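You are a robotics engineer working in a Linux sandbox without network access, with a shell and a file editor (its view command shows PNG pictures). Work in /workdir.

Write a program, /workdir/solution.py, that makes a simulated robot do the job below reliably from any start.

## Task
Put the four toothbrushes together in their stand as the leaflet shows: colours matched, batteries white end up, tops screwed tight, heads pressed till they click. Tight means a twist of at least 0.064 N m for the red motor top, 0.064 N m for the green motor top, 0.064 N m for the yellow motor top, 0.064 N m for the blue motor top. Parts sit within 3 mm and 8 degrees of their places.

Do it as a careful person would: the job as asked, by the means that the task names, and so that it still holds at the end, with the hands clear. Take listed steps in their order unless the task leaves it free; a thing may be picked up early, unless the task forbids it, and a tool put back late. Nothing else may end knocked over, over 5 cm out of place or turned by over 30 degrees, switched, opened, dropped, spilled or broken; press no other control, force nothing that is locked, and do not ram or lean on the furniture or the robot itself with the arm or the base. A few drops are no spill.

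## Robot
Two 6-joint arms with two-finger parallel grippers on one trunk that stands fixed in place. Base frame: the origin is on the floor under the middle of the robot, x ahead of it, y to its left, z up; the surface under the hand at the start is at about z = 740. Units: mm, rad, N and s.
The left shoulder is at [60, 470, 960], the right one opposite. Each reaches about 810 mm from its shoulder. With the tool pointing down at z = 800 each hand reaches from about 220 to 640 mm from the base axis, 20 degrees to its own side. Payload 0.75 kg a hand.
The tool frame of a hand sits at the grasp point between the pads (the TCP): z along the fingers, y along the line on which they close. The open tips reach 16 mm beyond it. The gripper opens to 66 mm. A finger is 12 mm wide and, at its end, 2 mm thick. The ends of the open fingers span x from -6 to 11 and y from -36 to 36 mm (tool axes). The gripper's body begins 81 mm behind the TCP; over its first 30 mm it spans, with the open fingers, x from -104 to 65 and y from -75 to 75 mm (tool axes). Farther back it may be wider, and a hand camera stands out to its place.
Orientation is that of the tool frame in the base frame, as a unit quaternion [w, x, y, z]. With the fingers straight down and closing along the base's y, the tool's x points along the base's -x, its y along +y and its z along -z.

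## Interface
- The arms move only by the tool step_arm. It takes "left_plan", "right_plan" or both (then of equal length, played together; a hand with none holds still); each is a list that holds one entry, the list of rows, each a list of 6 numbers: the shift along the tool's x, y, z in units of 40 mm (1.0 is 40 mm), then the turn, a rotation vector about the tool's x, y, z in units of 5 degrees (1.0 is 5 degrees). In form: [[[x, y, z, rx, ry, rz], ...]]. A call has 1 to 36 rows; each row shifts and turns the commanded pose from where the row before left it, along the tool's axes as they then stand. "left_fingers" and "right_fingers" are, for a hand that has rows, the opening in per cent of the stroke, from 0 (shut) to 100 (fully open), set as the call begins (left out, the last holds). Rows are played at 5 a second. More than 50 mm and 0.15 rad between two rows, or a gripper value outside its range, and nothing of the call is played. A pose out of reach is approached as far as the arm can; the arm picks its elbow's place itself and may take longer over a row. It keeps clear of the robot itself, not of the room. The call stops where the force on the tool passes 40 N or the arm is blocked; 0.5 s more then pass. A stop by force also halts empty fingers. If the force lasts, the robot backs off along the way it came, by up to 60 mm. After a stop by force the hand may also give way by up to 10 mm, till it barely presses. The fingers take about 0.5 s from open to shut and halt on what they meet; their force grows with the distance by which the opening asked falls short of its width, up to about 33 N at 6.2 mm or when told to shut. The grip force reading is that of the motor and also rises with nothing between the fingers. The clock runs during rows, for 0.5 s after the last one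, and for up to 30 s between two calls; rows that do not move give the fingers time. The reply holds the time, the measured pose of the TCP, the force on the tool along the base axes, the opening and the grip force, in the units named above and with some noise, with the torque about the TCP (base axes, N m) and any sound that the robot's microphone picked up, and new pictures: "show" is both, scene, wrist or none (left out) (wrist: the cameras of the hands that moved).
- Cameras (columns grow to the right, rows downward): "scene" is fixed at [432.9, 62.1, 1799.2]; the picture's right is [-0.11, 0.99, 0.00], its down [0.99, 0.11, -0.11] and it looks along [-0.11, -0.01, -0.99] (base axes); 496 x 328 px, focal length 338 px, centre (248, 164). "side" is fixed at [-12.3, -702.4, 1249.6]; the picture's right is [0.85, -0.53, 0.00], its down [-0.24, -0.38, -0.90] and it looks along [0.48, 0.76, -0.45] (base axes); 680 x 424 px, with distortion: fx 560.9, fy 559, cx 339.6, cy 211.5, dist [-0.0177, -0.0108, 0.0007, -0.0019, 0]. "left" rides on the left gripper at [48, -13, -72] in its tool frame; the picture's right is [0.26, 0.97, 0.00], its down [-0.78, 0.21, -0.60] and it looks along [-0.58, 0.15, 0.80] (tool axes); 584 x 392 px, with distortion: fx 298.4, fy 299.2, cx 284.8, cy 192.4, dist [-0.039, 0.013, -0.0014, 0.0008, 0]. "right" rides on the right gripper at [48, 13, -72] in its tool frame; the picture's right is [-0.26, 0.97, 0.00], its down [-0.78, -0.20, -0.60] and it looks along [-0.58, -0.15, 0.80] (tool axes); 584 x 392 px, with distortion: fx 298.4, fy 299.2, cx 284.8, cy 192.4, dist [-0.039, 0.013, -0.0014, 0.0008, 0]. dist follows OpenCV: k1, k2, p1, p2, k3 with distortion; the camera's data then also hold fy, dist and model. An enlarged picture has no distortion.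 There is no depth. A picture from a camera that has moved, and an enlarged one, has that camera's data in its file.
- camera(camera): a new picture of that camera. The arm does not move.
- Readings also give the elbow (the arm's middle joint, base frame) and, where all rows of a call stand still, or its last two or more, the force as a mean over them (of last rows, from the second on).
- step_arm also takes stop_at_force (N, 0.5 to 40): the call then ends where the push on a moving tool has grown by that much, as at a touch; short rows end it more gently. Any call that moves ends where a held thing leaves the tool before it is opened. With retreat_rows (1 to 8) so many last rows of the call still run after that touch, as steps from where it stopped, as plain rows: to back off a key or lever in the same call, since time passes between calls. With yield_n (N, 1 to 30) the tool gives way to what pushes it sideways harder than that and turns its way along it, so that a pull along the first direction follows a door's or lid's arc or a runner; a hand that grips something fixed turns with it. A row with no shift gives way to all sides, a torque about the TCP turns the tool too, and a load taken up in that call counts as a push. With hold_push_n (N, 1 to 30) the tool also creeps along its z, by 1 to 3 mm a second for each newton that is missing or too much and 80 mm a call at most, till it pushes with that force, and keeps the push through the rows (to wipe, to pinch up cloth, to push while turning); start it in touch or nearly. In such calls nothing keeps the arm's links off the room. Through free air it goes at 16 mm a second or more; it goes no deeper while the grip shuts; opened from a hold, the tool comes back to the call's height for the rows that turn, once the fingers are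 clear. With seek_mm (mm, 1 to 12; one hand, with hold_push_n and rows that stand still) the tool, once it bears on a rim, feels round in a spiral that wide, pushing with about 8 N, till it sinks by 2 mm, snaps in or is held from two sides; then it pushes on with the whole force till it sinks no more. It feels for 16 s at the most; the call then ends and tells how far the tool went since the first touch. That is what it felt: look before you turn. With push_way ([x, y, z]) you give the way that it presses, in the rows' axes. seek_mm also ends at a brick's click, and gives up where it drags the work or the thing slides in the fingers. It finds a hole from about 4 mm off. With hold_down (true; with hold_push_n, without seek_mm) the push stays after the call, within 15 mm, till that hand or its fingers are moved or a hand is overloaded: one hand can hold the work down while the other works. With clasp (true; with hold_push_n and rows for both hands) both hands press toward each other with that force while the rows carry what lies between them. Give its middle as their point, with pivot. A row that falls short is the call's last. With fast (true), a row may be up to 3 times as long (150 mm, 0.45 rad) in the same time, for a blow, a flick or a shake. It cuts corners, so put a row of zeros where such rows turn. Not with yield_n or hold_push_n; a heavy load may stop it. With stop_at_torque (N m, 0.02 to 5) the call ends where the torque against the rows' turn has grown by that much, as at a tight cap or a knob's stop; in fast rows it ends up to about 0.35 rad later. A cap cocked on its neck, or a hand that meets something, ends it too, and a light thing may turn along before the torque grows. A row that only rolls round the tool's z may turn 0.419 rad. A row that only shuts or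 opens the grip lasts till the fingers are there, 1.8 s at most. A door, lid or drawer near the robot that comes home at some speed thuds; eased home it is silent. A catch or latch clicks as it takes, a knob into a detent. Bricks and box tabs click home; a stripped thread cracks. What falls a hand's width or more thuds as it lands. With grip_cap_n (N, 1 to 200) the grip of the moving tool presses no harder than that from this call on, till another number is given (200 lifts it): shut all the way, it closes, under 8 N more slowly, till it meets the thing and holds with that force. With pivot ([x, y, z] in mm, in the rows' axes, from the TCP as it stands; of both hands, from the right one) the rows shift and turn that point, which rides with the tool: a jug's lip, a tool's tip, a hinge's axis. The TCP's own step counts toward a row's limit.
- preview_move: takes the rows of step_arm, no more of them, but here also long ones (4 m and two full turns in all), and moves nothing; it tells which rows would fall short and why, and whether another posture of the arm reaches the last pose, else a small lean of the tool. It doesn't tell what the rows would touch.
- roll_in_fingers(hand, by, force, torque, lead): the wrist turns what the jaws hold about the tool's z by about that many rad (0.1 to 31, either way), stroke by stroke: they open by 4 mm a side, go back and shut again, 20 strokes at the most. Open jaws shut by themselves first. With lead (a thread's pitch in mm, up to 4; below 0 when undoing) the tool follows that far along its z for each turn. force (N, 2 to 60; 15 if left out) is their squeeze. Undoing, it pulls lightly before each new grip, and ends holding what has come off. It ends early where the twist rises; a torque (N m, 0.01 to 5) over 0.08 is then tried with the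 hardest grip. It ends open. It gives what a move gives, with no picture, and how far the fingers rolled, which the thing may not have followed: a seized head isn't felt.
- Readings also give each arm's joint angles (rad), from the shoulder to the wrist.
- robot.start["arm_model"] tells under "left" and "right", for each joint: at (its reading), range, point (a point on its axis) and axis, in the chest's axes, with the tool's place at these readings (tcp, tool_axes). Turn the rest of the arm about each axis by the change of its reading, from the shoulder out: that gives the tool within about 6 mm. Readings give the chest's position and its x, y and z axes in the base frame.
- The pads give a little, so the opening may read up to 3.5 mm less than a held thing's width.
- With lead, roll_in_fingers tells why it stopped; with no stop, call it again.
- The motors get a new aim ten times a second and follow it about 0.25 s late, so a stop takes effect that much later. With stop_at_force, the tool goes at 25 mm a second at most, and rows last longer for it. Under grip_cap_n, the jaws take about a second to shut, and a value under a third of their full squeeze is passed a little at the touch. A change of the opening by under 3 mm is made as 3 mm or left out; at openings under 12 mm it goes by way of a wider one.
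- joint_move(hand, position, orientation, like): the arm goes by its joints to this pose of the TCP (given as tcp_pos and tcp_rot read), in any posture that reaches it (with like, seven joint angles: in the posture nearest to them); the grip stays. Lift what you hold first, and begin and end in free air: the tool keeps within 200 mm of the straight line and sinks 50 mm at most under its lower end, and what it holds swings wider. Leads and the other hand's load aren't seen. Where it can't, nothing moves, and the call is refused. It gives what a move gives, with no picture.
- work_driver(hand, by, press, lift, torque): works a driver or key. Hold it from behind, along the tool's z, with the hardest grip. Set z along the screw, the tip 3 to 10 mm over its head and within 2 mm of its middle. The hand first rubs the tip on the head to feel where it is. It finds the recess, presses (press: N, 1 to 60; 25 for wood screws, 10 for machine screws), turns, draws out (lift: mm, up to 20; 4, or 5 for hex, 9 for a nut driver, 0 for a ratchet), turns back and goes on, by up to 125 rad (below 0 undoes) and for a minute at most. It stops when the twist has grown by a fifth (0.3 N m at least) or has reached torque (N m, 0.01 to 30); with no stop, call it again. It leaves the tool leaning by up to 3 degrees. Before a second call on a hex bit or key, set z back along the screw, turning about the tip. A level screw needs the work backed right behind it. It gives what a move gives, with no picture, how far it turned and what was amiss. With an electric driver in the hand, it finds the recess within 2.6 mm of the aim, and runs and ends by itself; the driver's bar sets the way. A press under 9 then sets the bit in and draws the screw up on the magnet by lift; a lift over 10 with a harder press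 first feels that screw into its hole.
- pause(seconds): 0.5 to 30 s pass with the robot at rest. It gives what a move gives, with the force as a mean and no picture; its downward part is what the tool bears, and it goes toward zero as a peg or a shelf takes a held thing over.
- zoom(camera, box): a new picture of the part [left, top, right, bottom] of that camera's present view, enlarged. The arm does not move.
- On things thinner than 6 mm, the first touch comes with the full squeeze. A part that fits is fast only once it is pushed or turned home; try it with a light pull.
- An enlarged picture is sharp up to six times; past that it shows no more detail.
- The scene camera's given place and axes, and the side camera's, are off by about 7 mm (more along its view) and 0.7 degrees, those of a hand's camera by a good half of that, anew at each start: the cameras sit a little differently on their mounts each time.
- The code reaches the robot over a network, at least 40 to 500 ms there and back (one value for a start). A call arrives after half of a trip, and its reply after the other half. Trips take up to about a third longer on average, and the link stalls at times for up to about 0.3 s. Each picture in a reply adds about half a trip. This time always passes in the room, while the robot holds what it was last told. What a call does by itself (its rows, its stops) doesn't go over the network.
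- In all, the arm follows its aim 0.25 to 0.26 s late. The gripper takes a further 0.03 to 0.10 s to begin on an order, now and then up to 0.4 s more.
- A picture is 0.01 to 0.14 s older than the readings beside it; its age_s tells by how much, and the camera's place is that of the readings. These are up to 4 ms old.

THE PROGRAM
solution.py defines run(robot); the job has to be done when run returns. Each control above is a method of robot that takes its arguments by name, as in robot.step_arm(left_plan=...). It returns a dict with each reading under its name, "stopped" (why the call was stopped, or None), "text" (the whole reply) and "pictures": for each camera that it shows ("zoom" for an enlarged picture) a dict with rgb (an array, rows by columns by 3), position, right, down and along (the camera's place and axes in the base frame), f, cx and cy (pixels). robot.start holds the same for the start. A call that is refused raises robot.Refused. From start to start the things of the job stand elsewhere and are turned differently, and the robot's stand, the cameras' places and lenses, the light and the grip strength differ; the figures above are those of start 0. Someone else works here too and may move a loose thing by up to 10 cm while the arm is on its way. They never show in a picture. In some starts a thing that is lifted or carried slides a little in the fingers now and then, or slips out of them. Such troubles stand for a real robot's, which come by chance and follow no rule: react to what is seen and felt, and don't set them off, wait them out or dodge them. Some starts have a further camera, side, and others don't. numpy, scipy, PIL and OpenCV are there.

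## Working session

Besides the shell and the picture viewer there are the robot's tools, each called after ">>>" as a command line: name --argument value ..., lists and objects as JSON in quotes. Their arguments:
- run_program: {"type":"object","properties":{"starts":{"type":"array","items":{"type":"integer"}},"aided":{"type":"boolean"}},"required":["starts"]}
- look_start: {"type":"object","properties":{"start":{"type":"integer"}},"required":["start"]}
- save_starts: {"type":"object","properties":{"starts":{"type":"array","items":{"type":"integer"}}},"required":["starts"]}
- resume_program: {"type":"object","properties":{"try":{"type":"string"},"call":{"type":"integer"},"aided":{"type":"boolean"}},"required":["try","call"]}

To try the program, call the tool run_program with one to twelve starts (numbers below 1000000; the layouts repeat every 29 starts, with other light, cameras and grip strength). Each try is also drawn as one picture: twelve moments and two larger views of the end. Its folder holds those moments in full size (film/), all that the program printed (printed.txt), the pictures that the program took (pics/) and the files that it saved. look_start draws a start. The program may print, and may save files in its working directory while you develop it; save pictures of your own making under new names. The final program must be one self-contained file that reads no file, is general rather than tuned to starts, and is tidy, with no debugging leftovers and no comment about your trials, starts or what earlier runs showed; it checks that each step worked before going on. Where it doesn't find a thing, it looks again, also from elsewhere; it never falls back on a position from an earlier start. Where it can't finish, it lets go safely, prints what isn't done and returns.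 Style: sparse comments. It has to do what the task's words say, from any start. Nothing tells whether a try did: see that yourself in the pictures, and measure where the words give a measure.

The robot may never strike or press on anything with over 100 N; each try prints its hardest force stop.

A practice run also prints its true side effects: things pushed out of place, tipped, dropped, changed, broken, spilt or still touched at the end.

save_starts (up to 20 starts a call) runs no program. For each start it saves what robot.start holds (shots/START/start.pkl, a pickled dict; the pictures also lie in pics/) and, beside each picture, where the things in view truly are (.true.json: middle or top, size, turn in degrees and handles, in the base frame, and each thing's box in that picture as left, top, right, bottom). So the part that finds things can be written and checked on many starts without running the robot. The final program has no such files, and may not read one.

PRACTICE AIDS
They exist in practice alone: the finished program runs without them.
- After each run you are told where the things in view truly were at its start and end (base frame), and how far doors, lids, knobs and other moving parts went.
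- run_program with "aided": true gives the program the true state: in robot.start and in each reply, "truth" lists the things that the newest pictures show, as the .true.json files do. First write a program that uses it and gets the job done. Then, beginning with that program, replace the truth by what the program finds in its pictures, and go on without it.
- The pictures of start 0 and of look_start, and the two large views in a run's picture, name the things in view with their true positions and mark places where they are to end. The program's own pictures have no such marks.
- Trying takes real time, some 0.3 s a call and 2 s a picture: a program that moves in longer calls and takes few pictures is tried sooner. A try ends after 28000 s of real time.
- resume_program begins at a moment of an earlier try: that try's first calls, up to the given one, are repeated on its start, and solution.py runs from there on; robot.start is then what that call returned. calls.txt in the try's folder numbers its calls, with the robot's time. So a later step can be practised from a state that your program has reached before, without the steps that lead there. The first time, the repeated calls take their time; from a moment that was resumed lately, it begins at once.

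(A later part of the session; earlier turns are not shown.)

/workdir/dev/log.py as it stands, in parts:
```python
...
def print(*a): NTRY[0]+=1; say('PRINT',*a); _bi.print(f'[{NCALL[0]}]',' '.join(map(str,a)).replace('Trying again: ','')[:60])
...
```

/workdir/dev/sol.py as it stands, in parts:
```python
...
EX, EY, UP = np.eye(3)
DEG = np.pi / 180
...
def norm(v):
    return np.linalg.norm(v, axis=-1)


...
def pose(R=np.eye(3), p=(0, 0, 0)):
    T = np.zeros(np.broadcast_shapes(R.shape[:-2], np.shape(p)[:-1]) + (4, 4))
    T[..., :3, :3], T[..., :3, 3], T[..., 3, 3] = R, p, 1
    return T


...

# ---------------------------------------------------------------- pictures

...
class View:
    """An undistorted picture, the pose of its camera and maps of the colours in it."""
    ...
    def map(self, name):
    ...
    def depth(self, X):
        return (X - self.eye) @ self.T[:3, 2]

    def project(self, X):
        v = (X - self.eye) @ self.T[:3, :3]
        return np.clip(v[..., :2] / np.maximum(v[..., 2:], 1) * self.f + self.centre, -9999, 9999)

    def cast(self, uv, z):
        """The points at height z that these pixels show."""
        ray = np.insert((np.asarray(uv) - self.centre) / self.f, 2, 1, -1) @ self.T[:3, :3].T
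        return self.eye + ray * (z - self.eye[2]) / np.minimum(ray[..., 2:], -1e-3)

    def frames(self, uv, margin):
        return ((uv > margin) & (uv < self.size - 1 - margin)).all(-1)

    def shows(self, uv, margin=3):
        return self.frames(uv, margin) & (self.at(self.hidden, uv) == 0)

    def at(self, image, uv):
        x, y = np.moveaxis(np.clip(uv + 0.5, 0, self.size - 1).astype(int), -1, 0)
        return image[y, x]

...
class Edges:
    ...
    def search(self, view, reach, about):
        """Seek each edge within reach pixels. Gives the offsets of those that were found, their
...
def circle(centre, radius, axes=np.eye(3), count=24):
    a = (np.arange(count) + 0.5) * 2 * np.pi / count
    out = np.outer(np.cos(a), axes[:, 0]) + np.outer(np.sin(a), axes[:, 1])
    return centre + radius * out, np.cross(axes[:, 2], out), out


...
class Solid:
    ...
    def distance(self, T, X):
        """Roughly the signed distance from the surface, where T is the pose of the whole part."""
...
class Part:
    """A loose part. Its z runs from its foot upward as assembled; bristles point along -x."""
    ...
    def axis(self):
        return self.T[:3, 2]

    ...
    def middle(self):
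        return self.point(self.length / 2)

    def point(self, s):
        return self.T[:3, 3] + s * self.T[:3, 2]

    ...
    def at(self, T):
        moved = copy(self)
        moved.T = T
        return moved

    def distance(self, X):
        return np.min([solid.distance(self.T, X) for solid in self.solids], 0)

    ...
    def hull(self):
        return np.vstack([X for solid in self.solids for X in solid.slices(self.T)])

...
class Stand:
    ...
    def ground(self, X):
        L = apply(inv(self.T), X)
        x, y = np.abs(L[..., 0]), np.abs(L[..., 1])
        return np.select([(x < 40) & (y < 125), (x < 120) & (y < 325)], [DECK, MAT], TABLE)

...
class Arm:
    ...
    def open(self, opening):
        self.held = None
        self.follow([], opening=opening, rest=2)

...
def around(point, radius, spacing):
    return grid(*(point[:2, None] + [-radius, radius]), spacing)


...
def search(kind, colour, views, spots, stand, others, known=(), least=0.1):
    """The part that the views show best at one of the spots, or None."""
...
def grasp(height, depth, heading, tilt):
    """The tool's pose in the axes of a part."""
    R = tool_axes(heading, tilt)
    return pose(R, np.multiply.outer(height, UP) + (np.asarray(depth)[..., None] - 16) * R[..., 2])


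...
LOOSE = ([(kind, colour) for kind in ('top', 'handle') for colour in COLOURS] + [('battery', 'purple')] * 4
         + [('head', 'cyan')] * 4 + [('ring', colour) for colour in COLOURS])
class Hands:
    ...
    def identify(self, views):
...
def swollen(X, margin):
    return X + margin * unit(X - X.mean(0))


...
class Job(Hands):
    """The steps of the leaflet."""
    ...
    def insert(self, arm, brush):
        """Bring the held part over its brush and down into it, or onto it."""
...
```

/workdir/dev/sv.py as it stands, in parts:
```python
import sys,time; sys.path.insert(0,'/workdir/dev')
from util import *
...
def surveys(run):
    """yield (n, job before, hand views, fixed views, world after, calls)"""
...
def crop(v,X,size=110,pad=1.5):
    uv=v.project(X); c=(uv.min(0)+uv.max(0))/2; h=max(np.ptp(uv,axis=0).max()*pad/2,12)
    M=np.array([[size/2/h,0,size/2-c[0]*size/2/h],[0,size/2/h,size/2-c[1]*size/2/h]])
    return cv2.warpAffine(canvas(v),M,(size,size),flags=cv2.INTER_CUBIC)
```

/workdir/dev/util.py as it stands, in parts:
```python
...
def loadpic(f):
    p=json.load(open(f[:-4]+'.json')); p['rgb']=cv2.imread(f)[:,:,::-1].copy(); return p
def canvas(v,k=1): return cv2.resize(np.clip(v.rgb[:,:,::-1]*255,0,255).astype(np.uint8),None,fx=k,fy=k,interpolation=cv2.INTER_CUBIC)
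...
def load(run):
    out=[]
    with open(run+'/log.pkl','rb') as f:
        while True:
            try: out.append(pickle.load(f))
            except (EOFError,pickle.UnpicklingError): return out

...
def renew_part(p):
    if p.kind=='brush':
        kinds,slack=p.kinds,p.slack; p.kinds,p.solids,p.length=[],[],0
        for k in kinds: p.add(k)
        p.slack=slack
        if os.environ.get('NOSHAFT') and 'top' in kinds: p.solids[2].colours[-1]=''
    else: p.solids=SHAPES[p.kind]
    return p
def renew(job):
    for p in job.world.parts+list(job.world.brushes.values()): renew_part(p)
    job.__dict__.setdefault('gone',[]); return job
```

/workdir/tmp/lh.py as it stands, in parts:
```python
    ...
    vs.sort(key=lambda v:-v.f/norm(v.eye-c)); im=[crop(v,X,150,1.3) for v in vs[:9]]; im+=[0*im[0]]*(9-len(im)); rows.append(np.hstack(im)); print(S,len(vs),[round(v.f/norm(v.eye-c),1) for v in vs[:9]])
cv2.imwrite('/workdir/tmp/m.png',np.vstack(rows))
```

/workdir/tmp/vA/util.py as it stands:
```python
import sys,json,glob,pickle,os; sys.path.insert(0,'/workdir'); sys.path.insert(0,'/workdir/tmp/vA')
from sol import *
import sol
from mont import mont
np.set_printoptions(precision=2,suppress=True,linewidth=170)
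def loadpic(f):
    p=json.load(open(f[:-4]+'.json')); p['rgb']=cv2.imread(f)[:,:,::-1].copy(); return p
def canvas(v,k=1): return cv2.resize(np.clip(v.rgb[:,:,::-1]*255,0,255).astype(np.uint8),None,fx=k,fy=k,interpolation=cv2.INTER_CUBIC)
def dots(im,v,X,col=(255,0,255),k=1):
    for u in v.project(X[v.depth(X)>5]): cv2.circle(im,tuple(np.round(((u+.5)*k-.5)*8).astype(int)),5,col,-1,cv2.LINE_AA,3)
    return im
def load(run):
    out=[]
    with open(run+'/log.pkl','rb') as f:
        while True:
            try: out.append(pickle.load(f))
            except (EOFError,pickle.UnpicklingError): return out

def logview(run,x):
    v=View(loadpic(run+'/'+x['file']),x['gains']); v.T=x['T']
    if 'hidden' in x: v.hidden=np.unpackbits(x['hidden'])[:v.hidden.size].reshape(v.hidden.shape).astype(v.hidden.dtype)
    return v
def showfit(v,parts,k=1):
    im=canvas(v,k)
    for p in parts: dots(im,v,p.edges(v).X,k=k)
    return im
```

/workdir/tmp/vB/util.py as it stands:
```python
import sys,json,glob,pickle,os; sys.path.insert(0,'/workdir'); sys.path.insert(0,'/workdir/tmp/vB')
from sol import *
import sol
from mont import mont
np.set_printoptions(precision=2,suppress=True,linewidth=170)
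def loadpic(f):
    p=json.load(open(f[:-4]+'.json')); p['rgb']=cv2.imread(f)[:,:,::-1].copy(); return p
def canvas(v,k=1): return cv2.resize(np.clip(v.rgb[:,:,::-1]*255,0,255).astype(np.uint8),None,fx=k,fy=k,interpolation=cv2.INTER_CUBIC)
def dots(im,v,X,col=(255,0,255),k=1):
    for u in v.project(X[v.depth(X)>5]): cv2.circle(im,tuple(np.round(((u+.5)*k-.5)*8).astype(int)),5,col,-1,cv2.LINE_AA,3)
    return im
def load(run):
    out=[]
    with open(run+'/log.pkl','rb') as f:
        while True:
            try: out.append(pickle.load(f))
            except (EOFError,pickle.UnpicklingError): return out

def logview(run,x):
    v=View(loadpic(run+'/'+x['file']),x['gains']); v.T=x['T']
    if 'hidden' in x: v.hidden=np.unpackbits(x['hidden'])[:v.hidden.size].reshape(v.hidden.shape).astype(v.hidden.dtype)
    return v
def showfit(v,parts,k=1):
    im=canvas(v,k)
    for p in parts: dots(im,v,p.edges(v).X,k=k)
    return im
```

```bash
cd /workdir/dev && export OMP_NUM_THREADS=1 OPENBLAS_NUM_THREADS=1 && cat > ../tmp/r139.py <<'E'
import sys; sys.path.insert(0,'/workdir/dev')
from sv import *
run='/workdir/runs/035_start139'
n,job,hands,fixed,w,calls=next(surveys(run))
job.world.brushes=w.brushes; renew(job); job.world.parts=[]; job.loose=list(LOOSE)
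job.identify(hands+fixed)
ims=[]
for T in (pose(p=[334,-312,740]),pose(p=[750,489,740])):
    p=Part('ring','yellow',T); row=[]
    for v in hands+fixed:
        uv=v.project(p.hull())
        if v.frames(uv,0).all() and v.depth(p.middle)>0:
            c=crop(v,swollen(p.hull(),15),130)
            cv2.putText(c,f"{v.shows(uv).mean():.1f} {v.at(v.map('yellow'),uv).mean():.1f}",(2,12),0,.4,(255,255,255),1); row.append(c)
    row=row[:9]+[np.zeros((130,130,3),np.uint8)]*(9-len(row[:9])); ims.append(np.hstack(row))
sc=cv2.imread(run+'/pics/000_scene.png'); sc=cv2.resize(sc,(1170,int(328*1170/496)))
cv2.imwrite('/workdir/tmp/m.png',np.vstack(ims+[sc]))
print([(str(p),p.middle.round()) for p in job.world.parts if p.kind=='ring'])
E
python3 ../tmp/r139.py
```

```text
[('blue ring', array([ 468., -290.,  754.])), ('yellow ring', array([750., 489., 744.])), ('green ring', array([421., 273., 754.])), ('red ring', array([368., -20., 754.]))]
```

View /workdir/tmp/m.png

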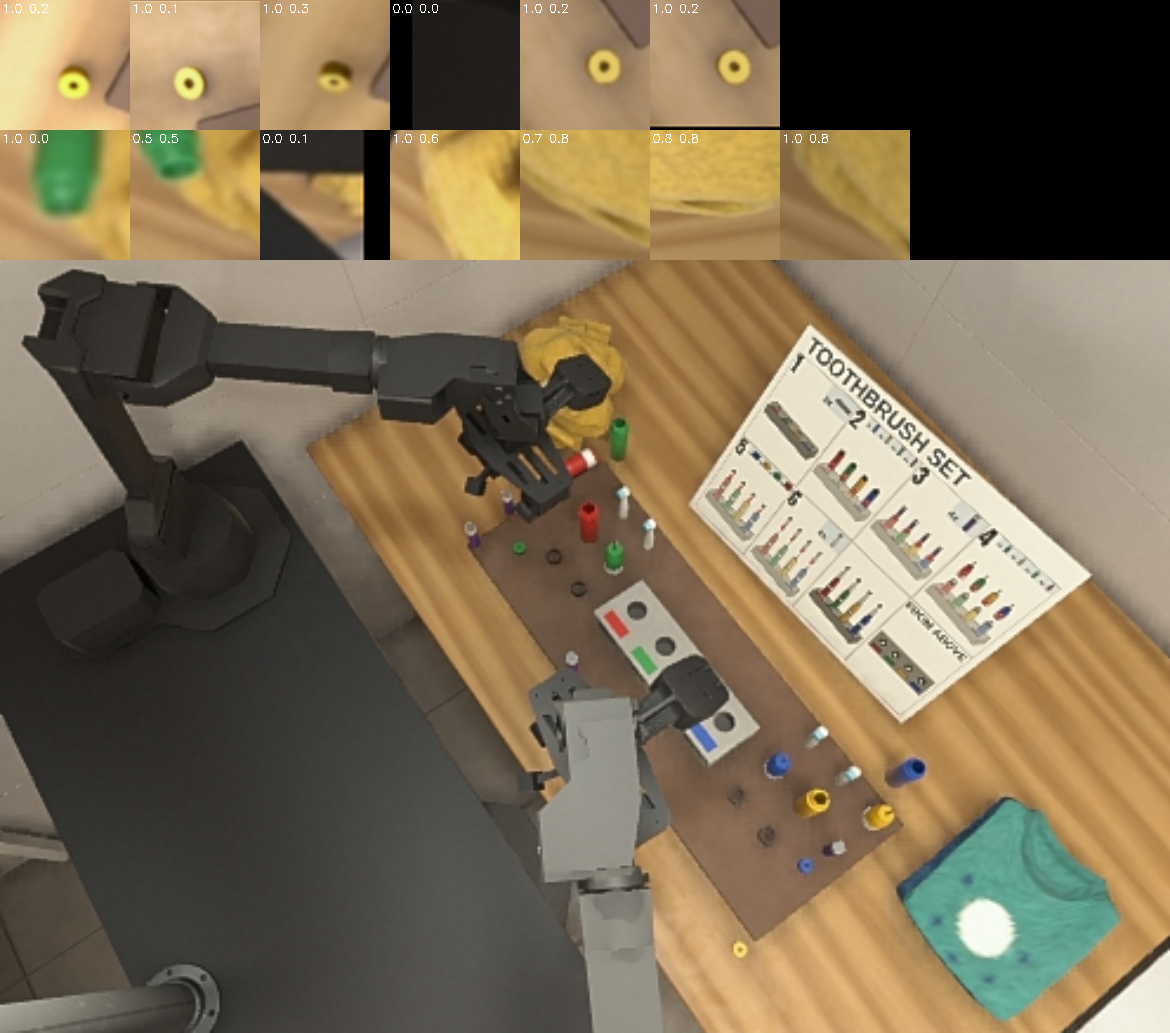

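```bash
cd /workdir/dev && export OMP_NUM_THREADS=1 OPENBLAS_NUM_THREADS=1 && ls ../runs | grep "^03" | tr '\n' ' '; cat > ../tmp/cache.py <<'E'
import sys; sys.path.insert(0,'/workdir/dev')
from sv import *
for run in sorted(glob.glob('/workdir/runs/03[2-9]_start*')):
    out='/workdir/tmp/sv_'+run.split('/')[-1]+'.pkl'
    if os.path.exists(out): continue
    try: n,job,hands,fixed,w,calls=next(surveys(run))
    except Exception as e: print(run,repr(e)[:80]); continue
    truth={}
    for m in sorted(calls):
        for t in calls[m]['r'].get('truth') or []:
            if 'ring' in t['name']: truth.setdefault(t['name'],t)
    for v in hands+fixed: v.maps={}; v.rgb=np.float16(v.rgb)
    pickle.dump((hands+fixed,w.stand,truth,w.parts),open(out,'wb'))
E
python3 ../tmp/cache.py; cat > ../tmp/hsv.py <<'E'
import sys; sys.path.insert(0,'/workdir/dev')
from sv import *
for f in sorted(glob.glob('/workdir/tmp/sv_*.pkl')):
    views,stand,truth,parts=pickle.load(open(f,'rb'))
    t=truth.get('yellow name ring')
    if not t: print(f[-12:-4],[k for k in truth]); continue
    c=np.array(t['centre']); o=[]
    for v in views:
        v.rgb=np.float32(v.rgb); X=circle(c+4*UP,5.5,count=12)[0]; uv=v.project(X)
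        if v.shows(uv).all() and v.depth(c)>0:
            H=cv2.cvtColor(v.rgb,cv2.COLOR_RGB2HSV); h=np.median(v.at(H,uv),0); s=np.median(v.at(H,v.project(circle(c-4*UP,18,count=12)[0])),0)
            o.append(f"{h[0]:.0f}/{h[1]*100:.0f}/{h[2]*100:.0f}({s[0]:.0f}/{s[1]*100:.0f})")
    print(f[-7:-4],t['tilt'],*o[:6])
E
python3 ../tmp/hsv.py
```

```text
030_start0 030_start1 030_start5 030_start6 031_start0 031_start10 031_start112 031_start30 031_start36 031_start4 031_start42 031_start60 031_start66 031_start74 031_start90 031_start96 032_start0 032_start10 032_start112 032_start30 032_start36 032_start4 032_start42 032_start60 032_start66 032_start74 032_start90 032_start96 033_start116 033_start117 033_start118 033_start119 033_start120 033_start121 033_start122 033_start123 033_start124 033_start125 033_start126 033_start127 034_start29 035_start128 035_start129 035_start130 035_start131 035_start132 035_start133 035_start134 035_start135 035_start136 035_start137 035_start138 035_start139 rt0 0 44/73/54(25/35) 42/55/62(24/30) 45/75/60(30/46) 41/50/77(24/29) 41/50/73(24/29)
t10 0 21/28/34(20/28) 23/29/37(21/28) 22/30/30(21/28) 33/51/29(22/29) 23/29/48(23/28) 23/30/49(22/28)
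112 90 42/63/58(30/43) 41/60/48(30/37) 41/64/52(31/44) 43/63/65(28/33)
t30 0 30/41/37(31/43) 28/37/44(31/39) 28/39/34(31/40) 29/40/37(30/41) 28/39/36(31/41)
t36 0 40/61/68(31/45) 38/55/61(32/43) 40/54/66(32/42) 41/54/72(30/41) 36/55/67(32/43) 37/56/67(32/43)
rt4 0 22/29/38(22/27) 23/29/38(22/27) 23/30/27(20/28) 23/30/46(21/28) 23/31/37(22/30) 23/31/37(22/29)
t42 0 45/77/53(25/33) 46/71/52(22/28) 44/70/67(21/28) 44/65/57(22/29) 44/66/59(22/29) 44/66/56(22/28)
t60 180 30/39/41(31/40) 32/45/55(32/44) 30/34/62(30/36) 30/34/62(31/36) 31/35/62(31/36)
t66 0 21/27/39(26/34) 20/25/32(28/38) 20/27/44(26/33) 21/27/39(25/29) 21/27/39(25/30)
t74 0 45/67/42(21/27) 45/69/56(20/28) 43/67/47(21/30) 44/61/76(22/28) 41/47/67(21/28) 41/47/68(22/28)
t90 0 22/26/37(22/27) 25/28/31(22/28) 23/28/30(23/29) 24/30/50(23/29) 22/28/52(28/25) 23/27/46(22/27)
t96 0 25/33/34(20/28) 29/41/37(20/28) 25/28/37(22/26) 30/38/42(23/30) 29/38/42(22/29) 24/28/38(21/28)
116 0 37/57/35(21/30) 36/63/36(20/30) 39/55/34(21/29) 40/61/43(25/36) 38/50/39(22/30) 35/49/33(21/30)
117 0 33/45/37(27/37) 33/44/36(26/33) 34/54/38(30/41) 32/48/37(25/30) 32/43/37(27/31)
118 180 33/44/32(32/41) 35/51/59(31/45) 29/36/58(29/32) 30/37/59(29/32) 30/36/58(29/32)
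119 0 24/30/40(22/28) 29/38/31(22/30) 21/27/37(21/28) 41/45/65(25/27) 33/49/49(23/27) 27/36/40(22/29)
120 0 20/27/40(20/28) 22/28/37(22/29) 20/28/37(20/28) 24/31/46(23/30) 21/28/47(20/24) 20/24/42(21/27)
121 0 43/69/61(20/26) 43/68/54(21/27) 45/68/64(22/29) 43/58/49(23/28) 44/61/60(21/27) 44/65/59(21/28)
122 0 21/27/35(24/34) 22/26/37(21/29) 31/47/40(24/34) 24/27/35(23/28) 23/27/35(22/28)
123 0 33/46/70(34/45) 30/45/55(31/44) 33/42/68(34/41) 34/45/71(33/43) 32/44/59(33/44)
124 0 22/27/41(22/27) 25/27/27(22/26) 27/36/33(22/30) 33/41/56(22/28) 29/36/47(22/28) 23/28/39(22/28)
125 0 21/27/46(22/28) 21/27/41(21/29) 22/26/37(21/27) 22/29/34(24/31) 21/28/40(21/29) 22/28/40(22/29)
126 0 41/62/36(21/28) 40/61/34(21/28) 41/58/50(23/28) 39/53/44(21/29) 40/55/48(22/29)
127 0 31/45/36(24/32) 22/30/32(22/32) 46/48/64(42/34) 23/36/41(23/32) 24/35/41(24/35)
t29 0 44/67/60(26/32) 41/62/53(26/33) 45/64/66(30/44) 42/48/77(24/29) 42/48/74(24/29)
128 0 31/44/51(31/46) 30/40/42(31/43) 30/42/50(31/43) 32/49/52(33/47) 31/48/50(29/31) 26/33/47(32/43)
129 0 32/46/30(22/29) 31/42/38(23/28) 32/47/42(23/29) 30/40/36(22/28) 33/51/37(22/29)
130 0 29/41/41(21/27) 34/49/39(20/27) 28/38/31(20/28) 36/46/43(23/28) 24/33/39(22/29) 24/32/40(22/29)
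131 0 44/75/47(22/28) 44/77/47(22/28) 44/71/48(22/29) 45/70/68(23/29) 44/64/67(21/27) 44/65/64(21/28)
132 0 21/25/32(21/26) 21/27/36(22/29) 21/30/32(21/30) 21/26/46(21/27) 20/26/49(21/26) 21/27/43(21/27)
133 0 45/74/78(20/27) 45/72/81(20/27) 45/70/71(20/27) 44/65/85(22/27) 45/69/77(22/28) 45/71/75(21/27)
134 0 40/79/40(29/41) 38/58/47(27/33) 42/68/62(31/46) 33/46/55(28/34) 37/50/54(28/34)
135 0 20/27/38(21/28) 21/28/29(21/28) 26/33/38(21/27) 21/28/32(22/29) 22/28/32(21/28) 21/28/32(21/28)
136 0 32/48/57(31/45) 30/41/43(30/42) 36/53/57(34/47) 29/38/49(31/40)
137 90 44/68/59(31/44) 44/62/53(31/42) 43/67/61(33/40) 43/59/57(32/40) 43/61/61(31/40)
138 0 42/65/45(21/26) 42/62/43(20/26) 33/46/31(21/29) 43/67/51(21/28) 41/61/52(22/27) 41/63/51(21/26)
139 180 35/51/90(39/42) 32/38/80(32/35) 40/62/69(33/45) 32/38/64(32/37) 32/38/64(32/37)
```

```bash
cd /workdir/dev && export OMP_NUM_THREADS=1 OPENBLAS_NUM_THREADS=1 && cat > ../tmp/hsv.py <<'E'
import sys; sys.path.insert(0,'/workdir/dev')
from sv import *
rows=[]
for f in sorted(glob.glob('/workdir/tmp/sv_*.pkl')):
    views,stand,truth,parts=pickle.load(open(f,'rb'))
    for v in views: v.rgb=np.float32(v.rgb)
    p=[renew_part(p) for p in parts if p.kind=='ring' and p.colour=='yellow'][0]; t=truth.get('yellow name ring'); d=norm(p.middle-t['centre'])
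    if d>30 and '139' in f: p=search('ring','yellow',views,around(np.array(t['centre']),25,3),stand,[],[],0.01)
    c=p.middle; o=[]
    for v in views:
        X=circle(c+4*UP,5.5,count=12)[0]; uv=v.project(X)
        if v.shows(uv).all() and v.depth(c)>0 and p.axis[2]>.9:
            H=cv2.cvtColor(v.rgb,cv2.COLOR_RGB2HSV); h=np.median(v.at(H,uv),0); s=np.median(v.at(H,v.project(circle(c-4*UP,18,count=12)[0])),0)
            o.append(f"{h[0]:.0f}/{h[1]*100:.0f}/{h[2]*100:.0f}({s[0]:.0f}/{s[1]*100:.0f})")
    if stand.ground(c)<745 or d>30: print(f[-7:-4],round(d),*o[:6])
E
python3 ../tmp/hsv.py
```

```text
112 5
t30 21 45/76/79(31/42) 45/72/76(31/41) 45/66/79(32/41) 45/67/72(30/41) 45/68/72(29/40)
t36 8 46/70/84(32/44) 46/69/79(31/42) 46/71/81(31/42) 44/63/74(26/36) 46/72/88(31/43) 46/73/88(32/43)
t60 20 44/67/55(31/40) 45/67/68(33/43) 43/51/84(30/35) 43/50/84(30/35)
117 9 46/74/74(31/41) 45/72/69(30/42) 45/68/76(33/41) 45/63/77(29/37) 44/64/77(30/37)Traceback (most recent call last):
  File "/workdir/dev/../tmp/hsv.py", line 7, in <module>
    p=[renew_part(p) for p in parts if p.kind=='ring' and p.colour=='yellow'][0]; t=truth.get('yellow name ring'); d=norm(p.middle-t['centre'])
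      ~~~~~~~~~~~~~~~~~~~~~~~~~~~~~~~~~~~~~~~~~~~~~~~~~~~~~~~~~~~~~~~~~~~~~~~^^^
IndexError: list index out of range
```

```bash
cd /workdir/dev && export OMP_NUM_THREADS=1 OPENBLAS_NUM_THREADS=1 && sed -i "s/p=\[renew_part(p) for p in parts if p.kind=='ring' and p.colour=='yellow'\]\[0\]; t=truth.get('yellow name ring'); d=norm(p.middle-t\['centre'\])/p=([renew_part(p) for p in parts if p.kind=='ring' and p.colour=='yellow']+[None])[0]; t=truth.get('yellow name ring'); d=norm(p.middle-t['centre']) if p else 999/; s/if d>30 and '139' in f/if d>300/" ../tmp/hsv.py && python3 ../tmp/hsv.py 2>&1 | tail -22
```

```text
112 5
t30 21 45/76/79(31/42) 45/72/76(31/41) 45/66/79(32/41) 45/67/72(30/41) 45/68/72(29/40)
t36 8 46/70/84(32/44) 46/69/79(31/42) 46/71/81(31/42) 44/63/74(26/36) 46/72/88(31/43) 46/73/88(32/43)
t60 20 44/67/55(31/40) 45/67/68(33/43) 43/51/84(30/35) 43/50/84(30/35)
117 9 46/74/74(31/41) 45/72/69(30/42) 45/68/76(33/41) 45/63/77(29/37) 44/64/77(30/37)
118 999 45/69/49(32/40) 45/67/78(33/43) 43/48/85(30/33) 43/47/86(30/33) 43/48/86(30/34)
123 20 49/71/91(32/44) 45/71/80(30/44) 47/72/92(31/42) 48/57/79(27/36) 47/75/84(32/44)
137 2
139 903 62/61/97(33/43) 61/44/95(31/35) 47/56/84(33/45) 46/55/90(32/37) 46/56/90(32/37)
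```

```bash
cd /workdir/dev && export OMP_NUM_THREADS=1 OPENBLAS_NUM_THREADS=1 && python3 - <<'E'
from util import *
L=load('/workdir/runs/035_start132'); last={}
for x in L:
    if x['kind']=='call' and x['n']<376:
        for t in x['r'].get('truth',[]):
            if t['name'] in('red motor top',) or 'pj' in t['name'] or 'shirt' in t['name'] or 'towel' in t['name']:
                k=(t['centre'],t['tilt'],t['yaw'])
                if last.get(t['name'])!=k: print(x['n'],t['name'],k,t['size'])
                last[t['name']]=k
names=set()
for s in range(29):
    for f in glob.glob(f'/workdir/shots/{s}/pics/*.true.json'):
        d=json.load(open(f)); d=d if isinstance(d,list) else d.get('things',d)
        names|={t['name'] for t in d}
print(names)
E
../lv 035_start132 96 122 "view \|align\|held" | cut -c1-170
```

```text
1 red motor top ([558.0, 346.0, 759.0], 82, 159.0) [26.0, 26.0, 80.0]
118 red motor top ([558.0, 346.0, 758.0], 82, 159.0) [26.0, 26.0, 80.0]
146 red motor top ([558.0, 347.0, 758.0], 82, 159.0) [26.0, 26.0, 80.0]
303 red motor top ([558.0, 347.0, 758.0], 82, 158.0) [26.0, 26.0, 80.0]
374 red motor top ([559.0, 346.0, 760.0], 82, 159.0) [26.0, 26.0, 80.0]
375 red motor top ([558.0, 346.0, 804.0], 82, 159.0) [26.0, 26.0, 80.0]
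{'yellow motor top', 'purple battery', 'white brush head', 'green brush handle', 'red brush handle', 'yellow brush handle', 'blue brush handle', 'red motor top', 'blue name ring', 'yellow name ring', 'green motor top', 'green name ring', 'red name ring'}
[96 228s]  inspect red handle True [-0.6 -0.   0.5] [-0.2 -0.1  3.8] [0.94, 0.94, 0.51, 0.59, 0.72, 0.86] TRUE [483.0, 100.0, 798.0] t0 y-154.0
[96 228s] plan green handle left cost 7.41 take -60 give -60 open 35.80 tip s 55.00 
[96 228s] === MOUNT handle green brush
[96 228s]  plan green handle left cost 7.41 take -60 give -60 open 35.80 tip s 55.00 
[99 239s]  measure green handle True moved [1.8 1.8 0.2] tilt 89 nudge [0.4 0.3 1.3] [0.67, 0.77, 0.57, 0.42, 0.28, 0.26, 0.83, 0.7] TRUE [509.0, 388.0, 753.0] t90 y-177.
[99 239s]  plan green handle left cost 6.92 take -60 give -60 open 35.80 tip s 55.00 
[100 241s]  settle [ 1.2  2.4 -1.2] n 1 bend 1.66
[102 244s]  settle [ 0.1 -0.5  1.2] n 2 bend 1.63
[103 245s]  settle [-0.8 -0.1 -0.7] n 1 bend 1.62
[104 246s]  closed 24.80 32.80
[105 248s]  insert
[106 254s]   offer
[106 254s]    draw way [1.  0.3 0. ] lean 7.00
[107 260s]    watch right from [ -20. -175.   68.]
[108 260s]    draw way [1.  0.3 0. ] lean 7.00
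[116 267s]    settle [-0.3 -1.9  0.5] n 4 bend 1.22
[118 274s]    bear 2.50  moved [ -4.4  -2.7 -27.4] foot [ 2.  -1.1  1.1] F [-1.5, 1.6, 6.1] Tq [0.01, -0.09, -0.04]
[121 277s]  inspect green handle True [-0.3  0.3  0.3] [ 0.3 -0.4 -5.5] [0.87, 0.89, 0.42, 0.54, 0.68, 0.68] TRUE [483.0, 38.0, 798.0] t0 y171.0
[121 277s] plan yellow handle right cost 3.45 take 20 give 20 open 35.80 tip s 48.60 
[121 277s] === MOUNT handle yellow brush
[121 277s]  plan yellow handle right cost 3.45 take 20 give 20 open 35.80 tip s 48.60 
```

```bash
cd /workdir/dev && export OMP_NUM_THREADS=1 OPENBLAS_NUM_THREADS=1 && cat > ../tmp/cl.py <<'E'
import sys; sys.path.insert(0,'/workdir/dev')
from util import *
ims=[]
for s in range(29):
    st=pickle.load(open(f'/workdir/shots/{s}/start.pkl','rb')); v=View(st['pictures']['scene'],np.ones(3))
    f=glob.glob(f'/workdir/shots/{s}/pics/*scene.true.json')[0]; d=json.load(open(f)); d=d if isinstance(d,list) else d.get('things',d)
    H=cv2.cvtColor(v.rgb,cv2.COLOR_RGB2HSV); m=np.uint8(cv2.blur(np.float32((abs(H[...,0]-44)<9)&(H[...,1]>.6)),(7,7))>.5)
    n,lab,stats,cen=cv2.connectedComponentsWithStats(m); k=1+stats[1:,4].argmax() if n>1 else 0
    c=v.cast(cen[k],770); X=c+np.array([[-130,-150,0],[130,-150,0],[-130,60,0],[130,60,0]])*1.0; X[:,2]=745
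    M=cv2.getPerspectiveTransform(np.float32(v.project(X)),np.float32([[0,0],[0,234],[189,0],[189,234]]))
    im=cv2.warpPerspective(canvas(v),M,(189,234),flags=cv2.INTER_CUBIC); cv2.putText(im,str(s),(3,14),0,.5,(255,255,255),2); ims.append(im)
ims+=[0*ims[0]]*3
cv2.imwrite('/workdir/tmp/m.png',np.vstack([np.hstack(ims[i:i+8]) for i in range(0,32,8)]))
E
python3 ../tmp/cl.py
```

```text
(no output)
```

View /workdir/tmp/m.png

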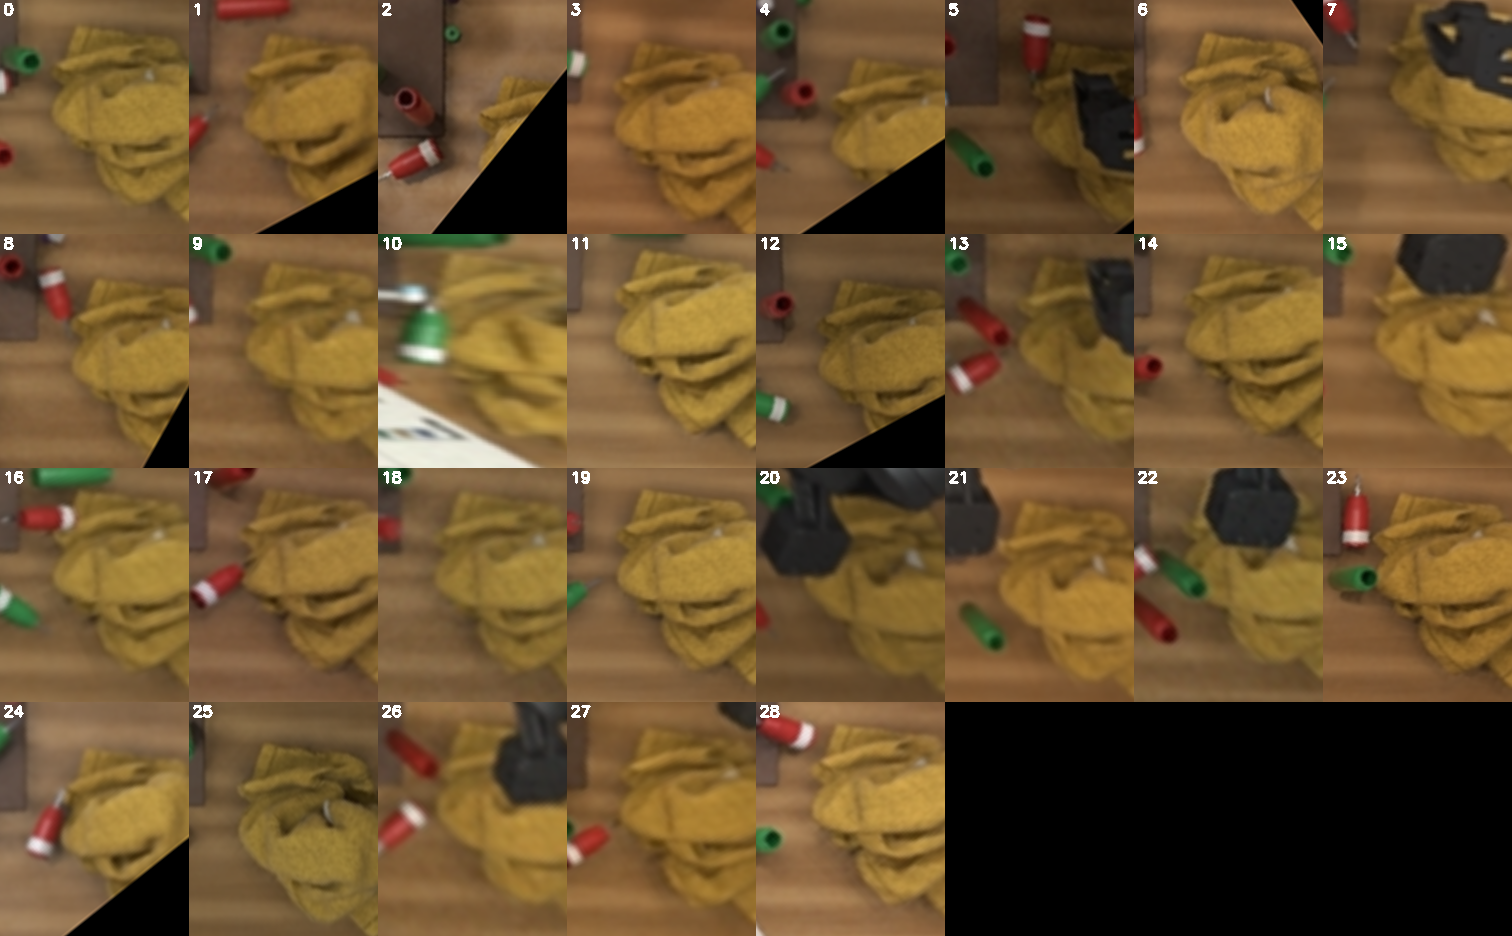

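```bash
cd /workdir/dev && export OMP_NUM_THREADS=1 OPENBLAS_NUM_THREADS=1 && cat > ../tmp/c132.py <<'E'
import sys; sys.path.insert(0,'/workdir/dev')
from sv import *
run='/workdir/runs/035_start132'; L=load(run)
job=Job.__new__(Job); job.__dict__.update(pickle.load(open(f'{run}/state_363.pkl','rb'))); renew(job)
x=[x for x in L if x['kind']=='fit' and x['n']==366][0]; p=x['parts'][0]
cl=job.world.cloths
views,stand,truth,parts=pickle.load(open('/workdir/tmp/sv_035_start132.pkl','rb'))
cells=cl.CORNER+cl.CELL*np.argwhere(cl.field==0); cells=cells[norm(cells-p.middle)<80]
y=[y for y in L if y['kind']=='view' and y['n']==365][0]
v0=View(loadpic(run+'/'+y['file']),y['gains']); v0.T=y['T']
G=p.T@grasp(30,10,0,-60*DEG)
print('dist along axis',[(s,cl.distance(p.point(s)).round()) for s in (0,10,20,30,40)])
ims=[]
for v in [v0]+views:
    v.rgb=np.float32(v.rgb)
    if v.frames(v.project(p.middle),10) and v.depth(p.middle)>0:
        uv=v.project(swollen(p.hull(),30)); c=(uv.min(0)+uv.max(0))/2; h=np.ptp(uv,axis=0).max()/2; size=320
        M=np.array([[size/2/h,0,size/2-c[0]*size/2/h],[0,size/2/h,size/2-c[1]*size/2/h]]); im=cv2.warpAffine(canvas(v),M,(size,size),flags=cv2.INTER_CUBIC)
        for X,col in((cells[cells[:,2]<745],(255,0,0)),(cells[(cells[:,2]>745)&(cells[:,2]<765)],(255,255,0))):
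            for u in v.project(X)@M[:,:2].T+M[:,2]: cv2.circle(im,tuple(u.round().astype(int)),1,col,-1)
        ims.append(im)
ims=ims[:8]+[0*ims[0]]*(8-len(ims[:8]))
cv2.imwrite('/workdir/tmp/m.png',np.vstack([np.hstack(ims[:4]),np.hstack(ims[4:])]))
E
python3 ../tmp/c132.py
```

```text
dist along axis [(0, np.float64(11.0)), (10, np.float64(18.0)), (20, np.float64(33.0)), (30, np.float64(41.0)), (40, np.float64(49.0))]
```

View /workdir/tmp/m.png

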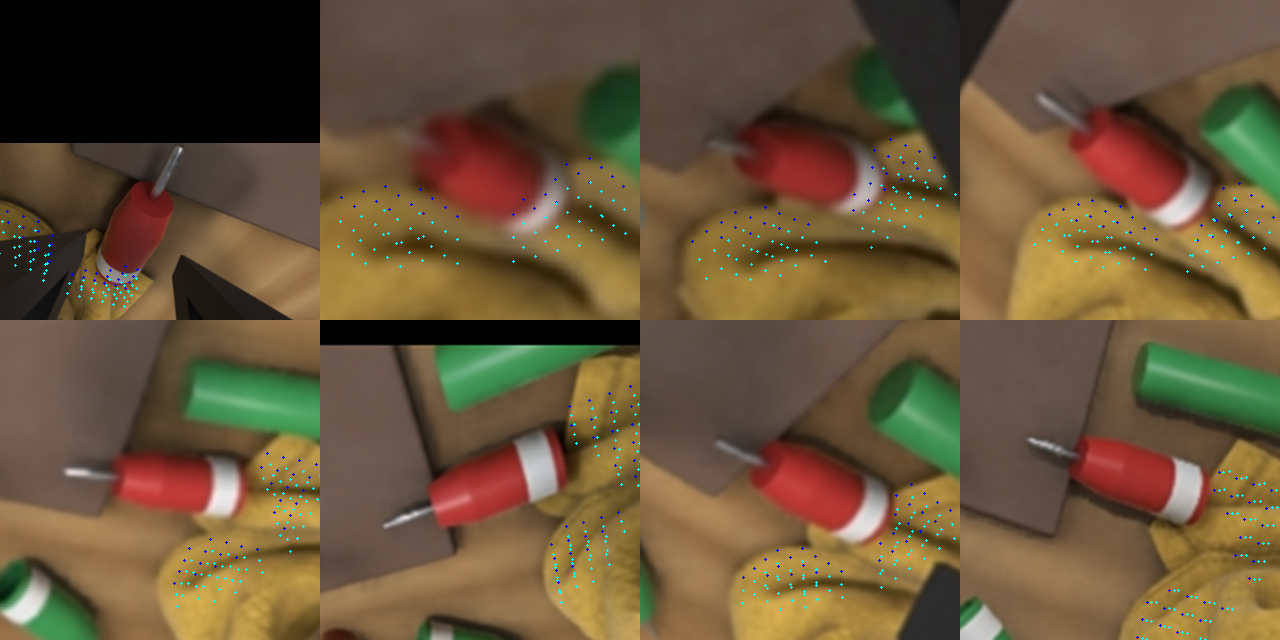

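```bash
cd /workdir && ./lv 035_start128 68 215 "view \|align\|draw way" | cut -c1-185 | head -120
```

```text
[71 216s]    held True foot [ 0.1 -0.5  1.2] turn [ 0.1 -0.1  0. ] [0.44, 0.4, 0.32, 0.33, 0.23, 0.26, 0.29, 0.3, 0.38, 0.11, 0.11, 0.33, 0.28] [0.21, 0.32] TRUE [436.0, -88.0, 832.0] t
[74 220s]    settle [ 0.3 -0.7  0.6] n 3 bend 0.93
[76 226s]    bear 2.50  moved [ -5.1   4.9 -25.2] foot [-0.5  0.8  1. ] F [-0.7, -2.1, 7.4] Tq [-0.05, 0.07, 0.01]
[81 240s]   watch right from [  10. -174.   75.]
[82 240s]  inspect blue handle True [-1.4  0.2 72.9] [  88.2 -156.1    0.1] [0.38, 0.49, 0.05, 0.02, 0.76, 0.77] TRUE [432.0, -84.0, 798.0] t0 y140.0
[82 240s] plan red handle left cost 2.36 take 0 give 0 open 35.80 tip s 48.00 
[82 240s] === MOUNT handle red brush
[82 240s]  plan red handle left cost 2.36 take 0 give 0 open 35.80 tip s 48.00 
[85 251s]  measure red handle True moved [ 5.6 -1.3  0.5] tilt 3 nudge [ 0.   0.  -3.9] [0.24, 0.69, 0.12, 0.19, 0.2, 0.2, 0.57, 0.74] TRUE [506.0, 317.0, 790.0] t0 y121.0
[85 251s]  plan red handle left cost 1.87 take 0 give 0 open 35.80 tip s 48.00 
[86 254s]  settle [3.  1.4 4.2] n 1 bend 1.35
[93 262s]   > ['stopped in row 2 (left hand): the force on the tool passed its limit at 45 N (the readings are from after the stop); the commanded pose is now the mea']
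[93 262s]   !! settle stopped in row 2 (left hand): the force on the tool passed its limit at 45 N (the readings are from after the stop); the commanded pose is now the measured one
[93 262s]  !! mount stopped in row 2 (left hand): the force on the tool passed its limit at 45 N (the readings are from after the stop); the commanded pose is now the measured one
[93 262s] PRINT Trying again: stopped in row 2 (left hand): the force on the tool passed its limit at 45 N (the readings are from after the stop); the commanded pose is now the measured
[93 262s] let_go
[94 263s] === MOUNT handle red brush
[94 263s]  plan red handle left cost 2.90 take 20 give 20 open 35.80 tip s 48.60 
[96 268s]  measure red handle True moved [-4.8 -1.7 -0.5] tilt 1 nudge [ 0.   0.  -2.9] [0.84, 0.27, 0.33, 0.42, 0.41, 0.78, 0.21, 0.88] TRUE [505.0, 318.0, 790.0] t0 y121.0
[96 268s]  plan red handle left cost 2.51 take 20 give 20 open 35.80 tip s 48.60 
[97 272s]  settle [-1.3 -0.3  0.1] n 1 bend 1.28
[98 273s]  settle [ 0.5  1.1 -2. ] n 1 bend 1.35
[99 275s]  settle [-0.4 -0.1  0.1] n 1 bend 1.36
[100 276s]  closed 24.50 25.30
[101 278s]  insert
[102 286s]   offer
[103 292s]    watch right from [  14. -207.   84.]
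[104 292s]    held True foot [-1.7 -2.4  0.5] turn [-0.7 -1.8  0.2] [0.53, 0.44, 0.45, 0.37, 0.29, 0.38, 0.27, 0.43, 0.11, 0.13, 0.52, 0.46, 0.47] [0.57, 0.29] TRUE [432.0, 106.0, 852.0
[108 295s]    held True foot [-1.1  0.8  0.6] turn [-0.8  0.2  0. ] [0.6, 0.49, 0.44, 0.34, 0.34, 0.53, 0.12, 0.16, 0.56, 0.63, 0.61, 0.49, 0.44] [0.49, 0.38] TRUE [428.0, 104.0, 829.0]
[111 300s]    settle [-0.5  0.4 -0.3] n 3 bend 1.14
[113 306s]    bear 2.50  moved [4.  4.2 0.8] foot [ 0.5 -1.9 31.4] F [-5.7, 4.1, 4.7] Tq [0.2, 0.23, -0.05]
[114 314s]     > ['the left tool went since the first touch: [8.7, 8.5, 0.5]']
[114 314s]    bear 4 3 moved [8.7 8.5 0.5] foot [ 9.7  6.  31.9] F [-1.3, 0.8, 11.2] Tq [0.24, 0.46, -0.08]
[119 318s]    held True foot [2.6 3.8 0.7] turn [ 6.5 -2.8  0.3] [0.7, 0.65, 0.61] [0.52, 0.66] TRUE [431.0, 102.0, 831.0] t12 y-74.0
[123 323s]    settle [0.2 0.5 0. ] n 4 bend 1.18
[125 330s]    bear 2.50  moved [5.3 5.3 0.9] foot [ 2.4 -0.7 31.9] F [-3.0, 3.0, 3.9] Tq [0.03, 0.04, 0.0]
[126 337s]     > ['the left tool went since the first touch: [3.0, 7.3, 0.4]']
[126 337s]    bear 4 3 moved [3.1 7.  0.6] foot [ 5.4  6.  32.5] F [-1.3, -0.6, 6.5] Tq [0.11, 0.27, -0.05]
[127 338s]    !! offer the red handle does not go in
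[130 346s]   offer
[131 351s]    watch right from [-134. -175.  137.]
[132 351s]    held True foot [ 1.   2.6 -1. ] turn [4.5 1.7 0.2] [0.54, 0.46, 0.39, 0.35, 0.38, 0.38, 0.28, 0.3, 0.12, 0.17, 0.29, 0.28, 0.29] [0.42, 0.13] TRUE [433.0, 110.0, 850.0] t5
[136 355s]    held True foot [-0.5  2.4  0.1] turn [ 1.4 -1.1  0.2] [0.42, 0.37, 0.29, 0.14, 0.15, 0.16, 0.09, 0.15, 0.16, 0.24, 0.19, 0.28, 0.26] [0.49, 0.07] TRUE [419.0, 111.0, 828.0
[140 360s]    settle [-0.7 -0.1 -1.3] n 4 bend 1.31
[142 367s]    bear 2.50  moved [ 1.8  3.5 -0.5] foot [-0.5 -2.  32.1] F [-6.9, 4.5, 5.3] Tq [0.12, 0.2, -0.05]
[143 384s]     > ['the left tool went since the first touch: [2.5, -2.1, -0.2]']
[143 384s]    bear 4 3 moved [ 2.6 -2.  -0.3] foot [ 2.8 -5.  32. ] F [2.2, -1.8, 7.5] Tq [-0.3, -0.16, 0.15]
[148 388s]    held True foot [ 2.   1.7 -0.1] turn [ 2.8 -2.6  0.1] [0.4, 0.35, 0.28, 0.21, 0.2, 0.23, 0.12, 0.15, 0.23, 0.13, 0.09, 0.28, 0.28] [0.48, 0.17] TRUE [423.0, 110.0, 830.0] 
[150 391s]    settle [-0.6 -0.4 -1.7] n 2 bend 1.32
[152 398s]    bear 2.50  moved [ 4.   3.4 -0.1] foot [ 0.4 -2.  31.8] F [-6.7, 3.5, 5.6] Tq [0.08, 0.08, 0.01]
[153 408s]     > ['the left tool went since the first touch: [-0.2, -8.1, -1.0]']
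[153 408s]    bear 4 3 moved [-0.2 -7.9 -0.9] foot [  1.  -10.6  31.1] F [7.2, -2.5, 7.2] Tq [-0.05, -0.08, -0.07]
[154 409s]    !! offer the red handle does not go in
[157 416s]   offer
[158 423s]    watch right from [-172.  -42.   65.]
[159 423s]    held True foot [ 0.2  3.7 -2.9] turn [ 4.1 -2.4  0.1] [0.44, 0.34, 0.29, 0.21, 0.48, 0.23, 0.5, 0.25, 0.34, 0.24, 0.24, 0.41, 0.45] [0.3, 0.61] TRUE [424.0, 113.0, 851.0] 
[163 427s]    held True foot [ 5.7 14.2 -7. ] turn [-2.5  3.4  0.2] [0.38, 0.38, 0.32, 0.18, 0.16, 0.52, 0.17, 0.22, 0.31, 0.17, 0.39, 0.23, 0.16] [0.3, 0.07] TRUE [423.0, 106.0, 829.0]
[164 430s]    settle [ 0.6 -0.6 -0.9] n 1 bend 1.25
[166 436s]    bear 2.50  moved [ 1.5  4.  -2.4] foot [ 0.3 -1.9 22.4] F [2.6, -2.6, 6.3] Tq [-0.16, -0.19, 0.13]
[167 447s]     > ['the left tool went since the first touch: [-7.7, -1.6, -0.1]']
[167 447s]    bear 4 3 moved [-7.7 -1.3  0.1] foot [-8.1 -3.1 22.4] F [2.2, -5.3, 4.2] Tq [-0.21, -0.07, 0.17]
[172 451s]    held True foot [ -9.6 -12.1  74.7] turn [ -0.1 176.2  21.3] [0.38, 0.38, 0.52, 0.53, 0.17, 0.18, 0.1, 0.52, 0.43, 0.13, 0.33, 0.35, 0.4] [0.19, 0.52] TRUE [418.0, 91.0, 83
[172 451s]     !! settle the straight way is out of reach
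[172 451s]    !! offer the straight way is out of reach
[172 451s]   !! insert the straight way is out of reach
[172 451s]  !! mount the straight way is out of reach
[172 451s] PRINT Trying again: the straight way is out of reach.
[172 451s] let_go
[173 453s]  put_away
[173 453s]   set_down
[175 468s]    held True foot [ -2.5 -61.6 -19.6] turn [ 89.3   4.1 155.3] [0.27, 0.48, 0.51, 0.22, 0.17, 0.45, 0.6, 0.39, 0.4, 0.5, 0.34, 0.5, 0.95] [0.95] TRUE [366.0, 221.0, 797.0] t9
[176 468s]    held True foot [ 0.2 -0.6 -0.3] turn [-0.1  0.   0.1] [0.96, 0.76, 0.7] [0.7] TRUE [366.0, 221.0, 797.0] t92 y-179.0
[176 468s]    !! set_down the straight way is out of reach
[176 468s]   !! put_away the straight way is out of reach
[176 468s]  put_away
[176 468s]   set_down
[177 476s]    held True foot [-0.2 -0.3  0.5] turn [-0.7  0.1  0. ] [0.79, 0.62, 0.55] [0.55] TRUE [356.0, 183.0, 824.0] t1 y105.0
[178 476s]    held True foot [-0.3 -0.8 -0.6] turn [-0.  -0.1  0. ] [0.78, 0.6, 0.57] [0.57] TRUE [356.0, 183.0, 824.0] t1 y105.0
[181 480s]    bear 1.50  moved [ 0.  -0.6  0.1] foot [-76.5  88.6  -1. ] F [-3.4, 7.6, 3.6] Tq [0.11, 0.13, 0.09]
[183 483s] === MOUNT handle red brush
[183 483s]  survey
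[205 536s]  found 19 of 19 blue top[ 437 -157  790]t0 yellow top[ 544 -234  754]t89 green top[592 301 755]t88 red top[564 273 754]t89 yellow handle[ 449 -285  790]t0 green handle[438 19
[205 536s]  plan red handle left cost 2.86 take 20 give 20 open 35.80 tip s 48.60 
[207 564s]  measure red handle True moved [-0.5 -6.2  0.5] tilt 3 nudge [-2.6  4.1 -4.1] [0.77, 0.31, 0.29, 0.28, 0.34, 0.12, 0.7, 0.66] TRUE [357.0, 185.0, 790.0] t0 y104.0
[207 564s]  plan red handle left cost 2.37 take 20 give 20 open 35.80 tip s 48.60 
[208 567s]  settle [ 0.5 -1.9  3.4] n 1 bend 1.29
[210 569s]  settle [ 0.7 -0.2  1.2] n 2 bend 1.37
[211 571s]  settle [-0.2  1.  -1. ] n 1 bend 1.39
[212 572s]   !! close the fingers did not close on the part
[212 572s]  !! mount the fingers did not close on the part
[212 572s] PRINT Trying again: the fingers did not close on the part.
[212 572s] let_go
[214 575s] === MOUNT handle red brush
[214 575s]  plan red handle left cost 2.93 take 20 give 20 open 35.80 tip s 48.60 
[215 583s]   refind red handle False [340.5 189.1 790.6]
[215 583s]   refind red handle False [340.5 189.1 790.6]
[215 583s]   !! measure the red handle is not where it was
[215 583s]  !! mount the red handle is not where it was
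[215 583s] PRINT Trying again: the red handle is not where it was.
[215 583s] let_go
[215 583s] === MOUNT handle red brush
[215 583s]  survey
```

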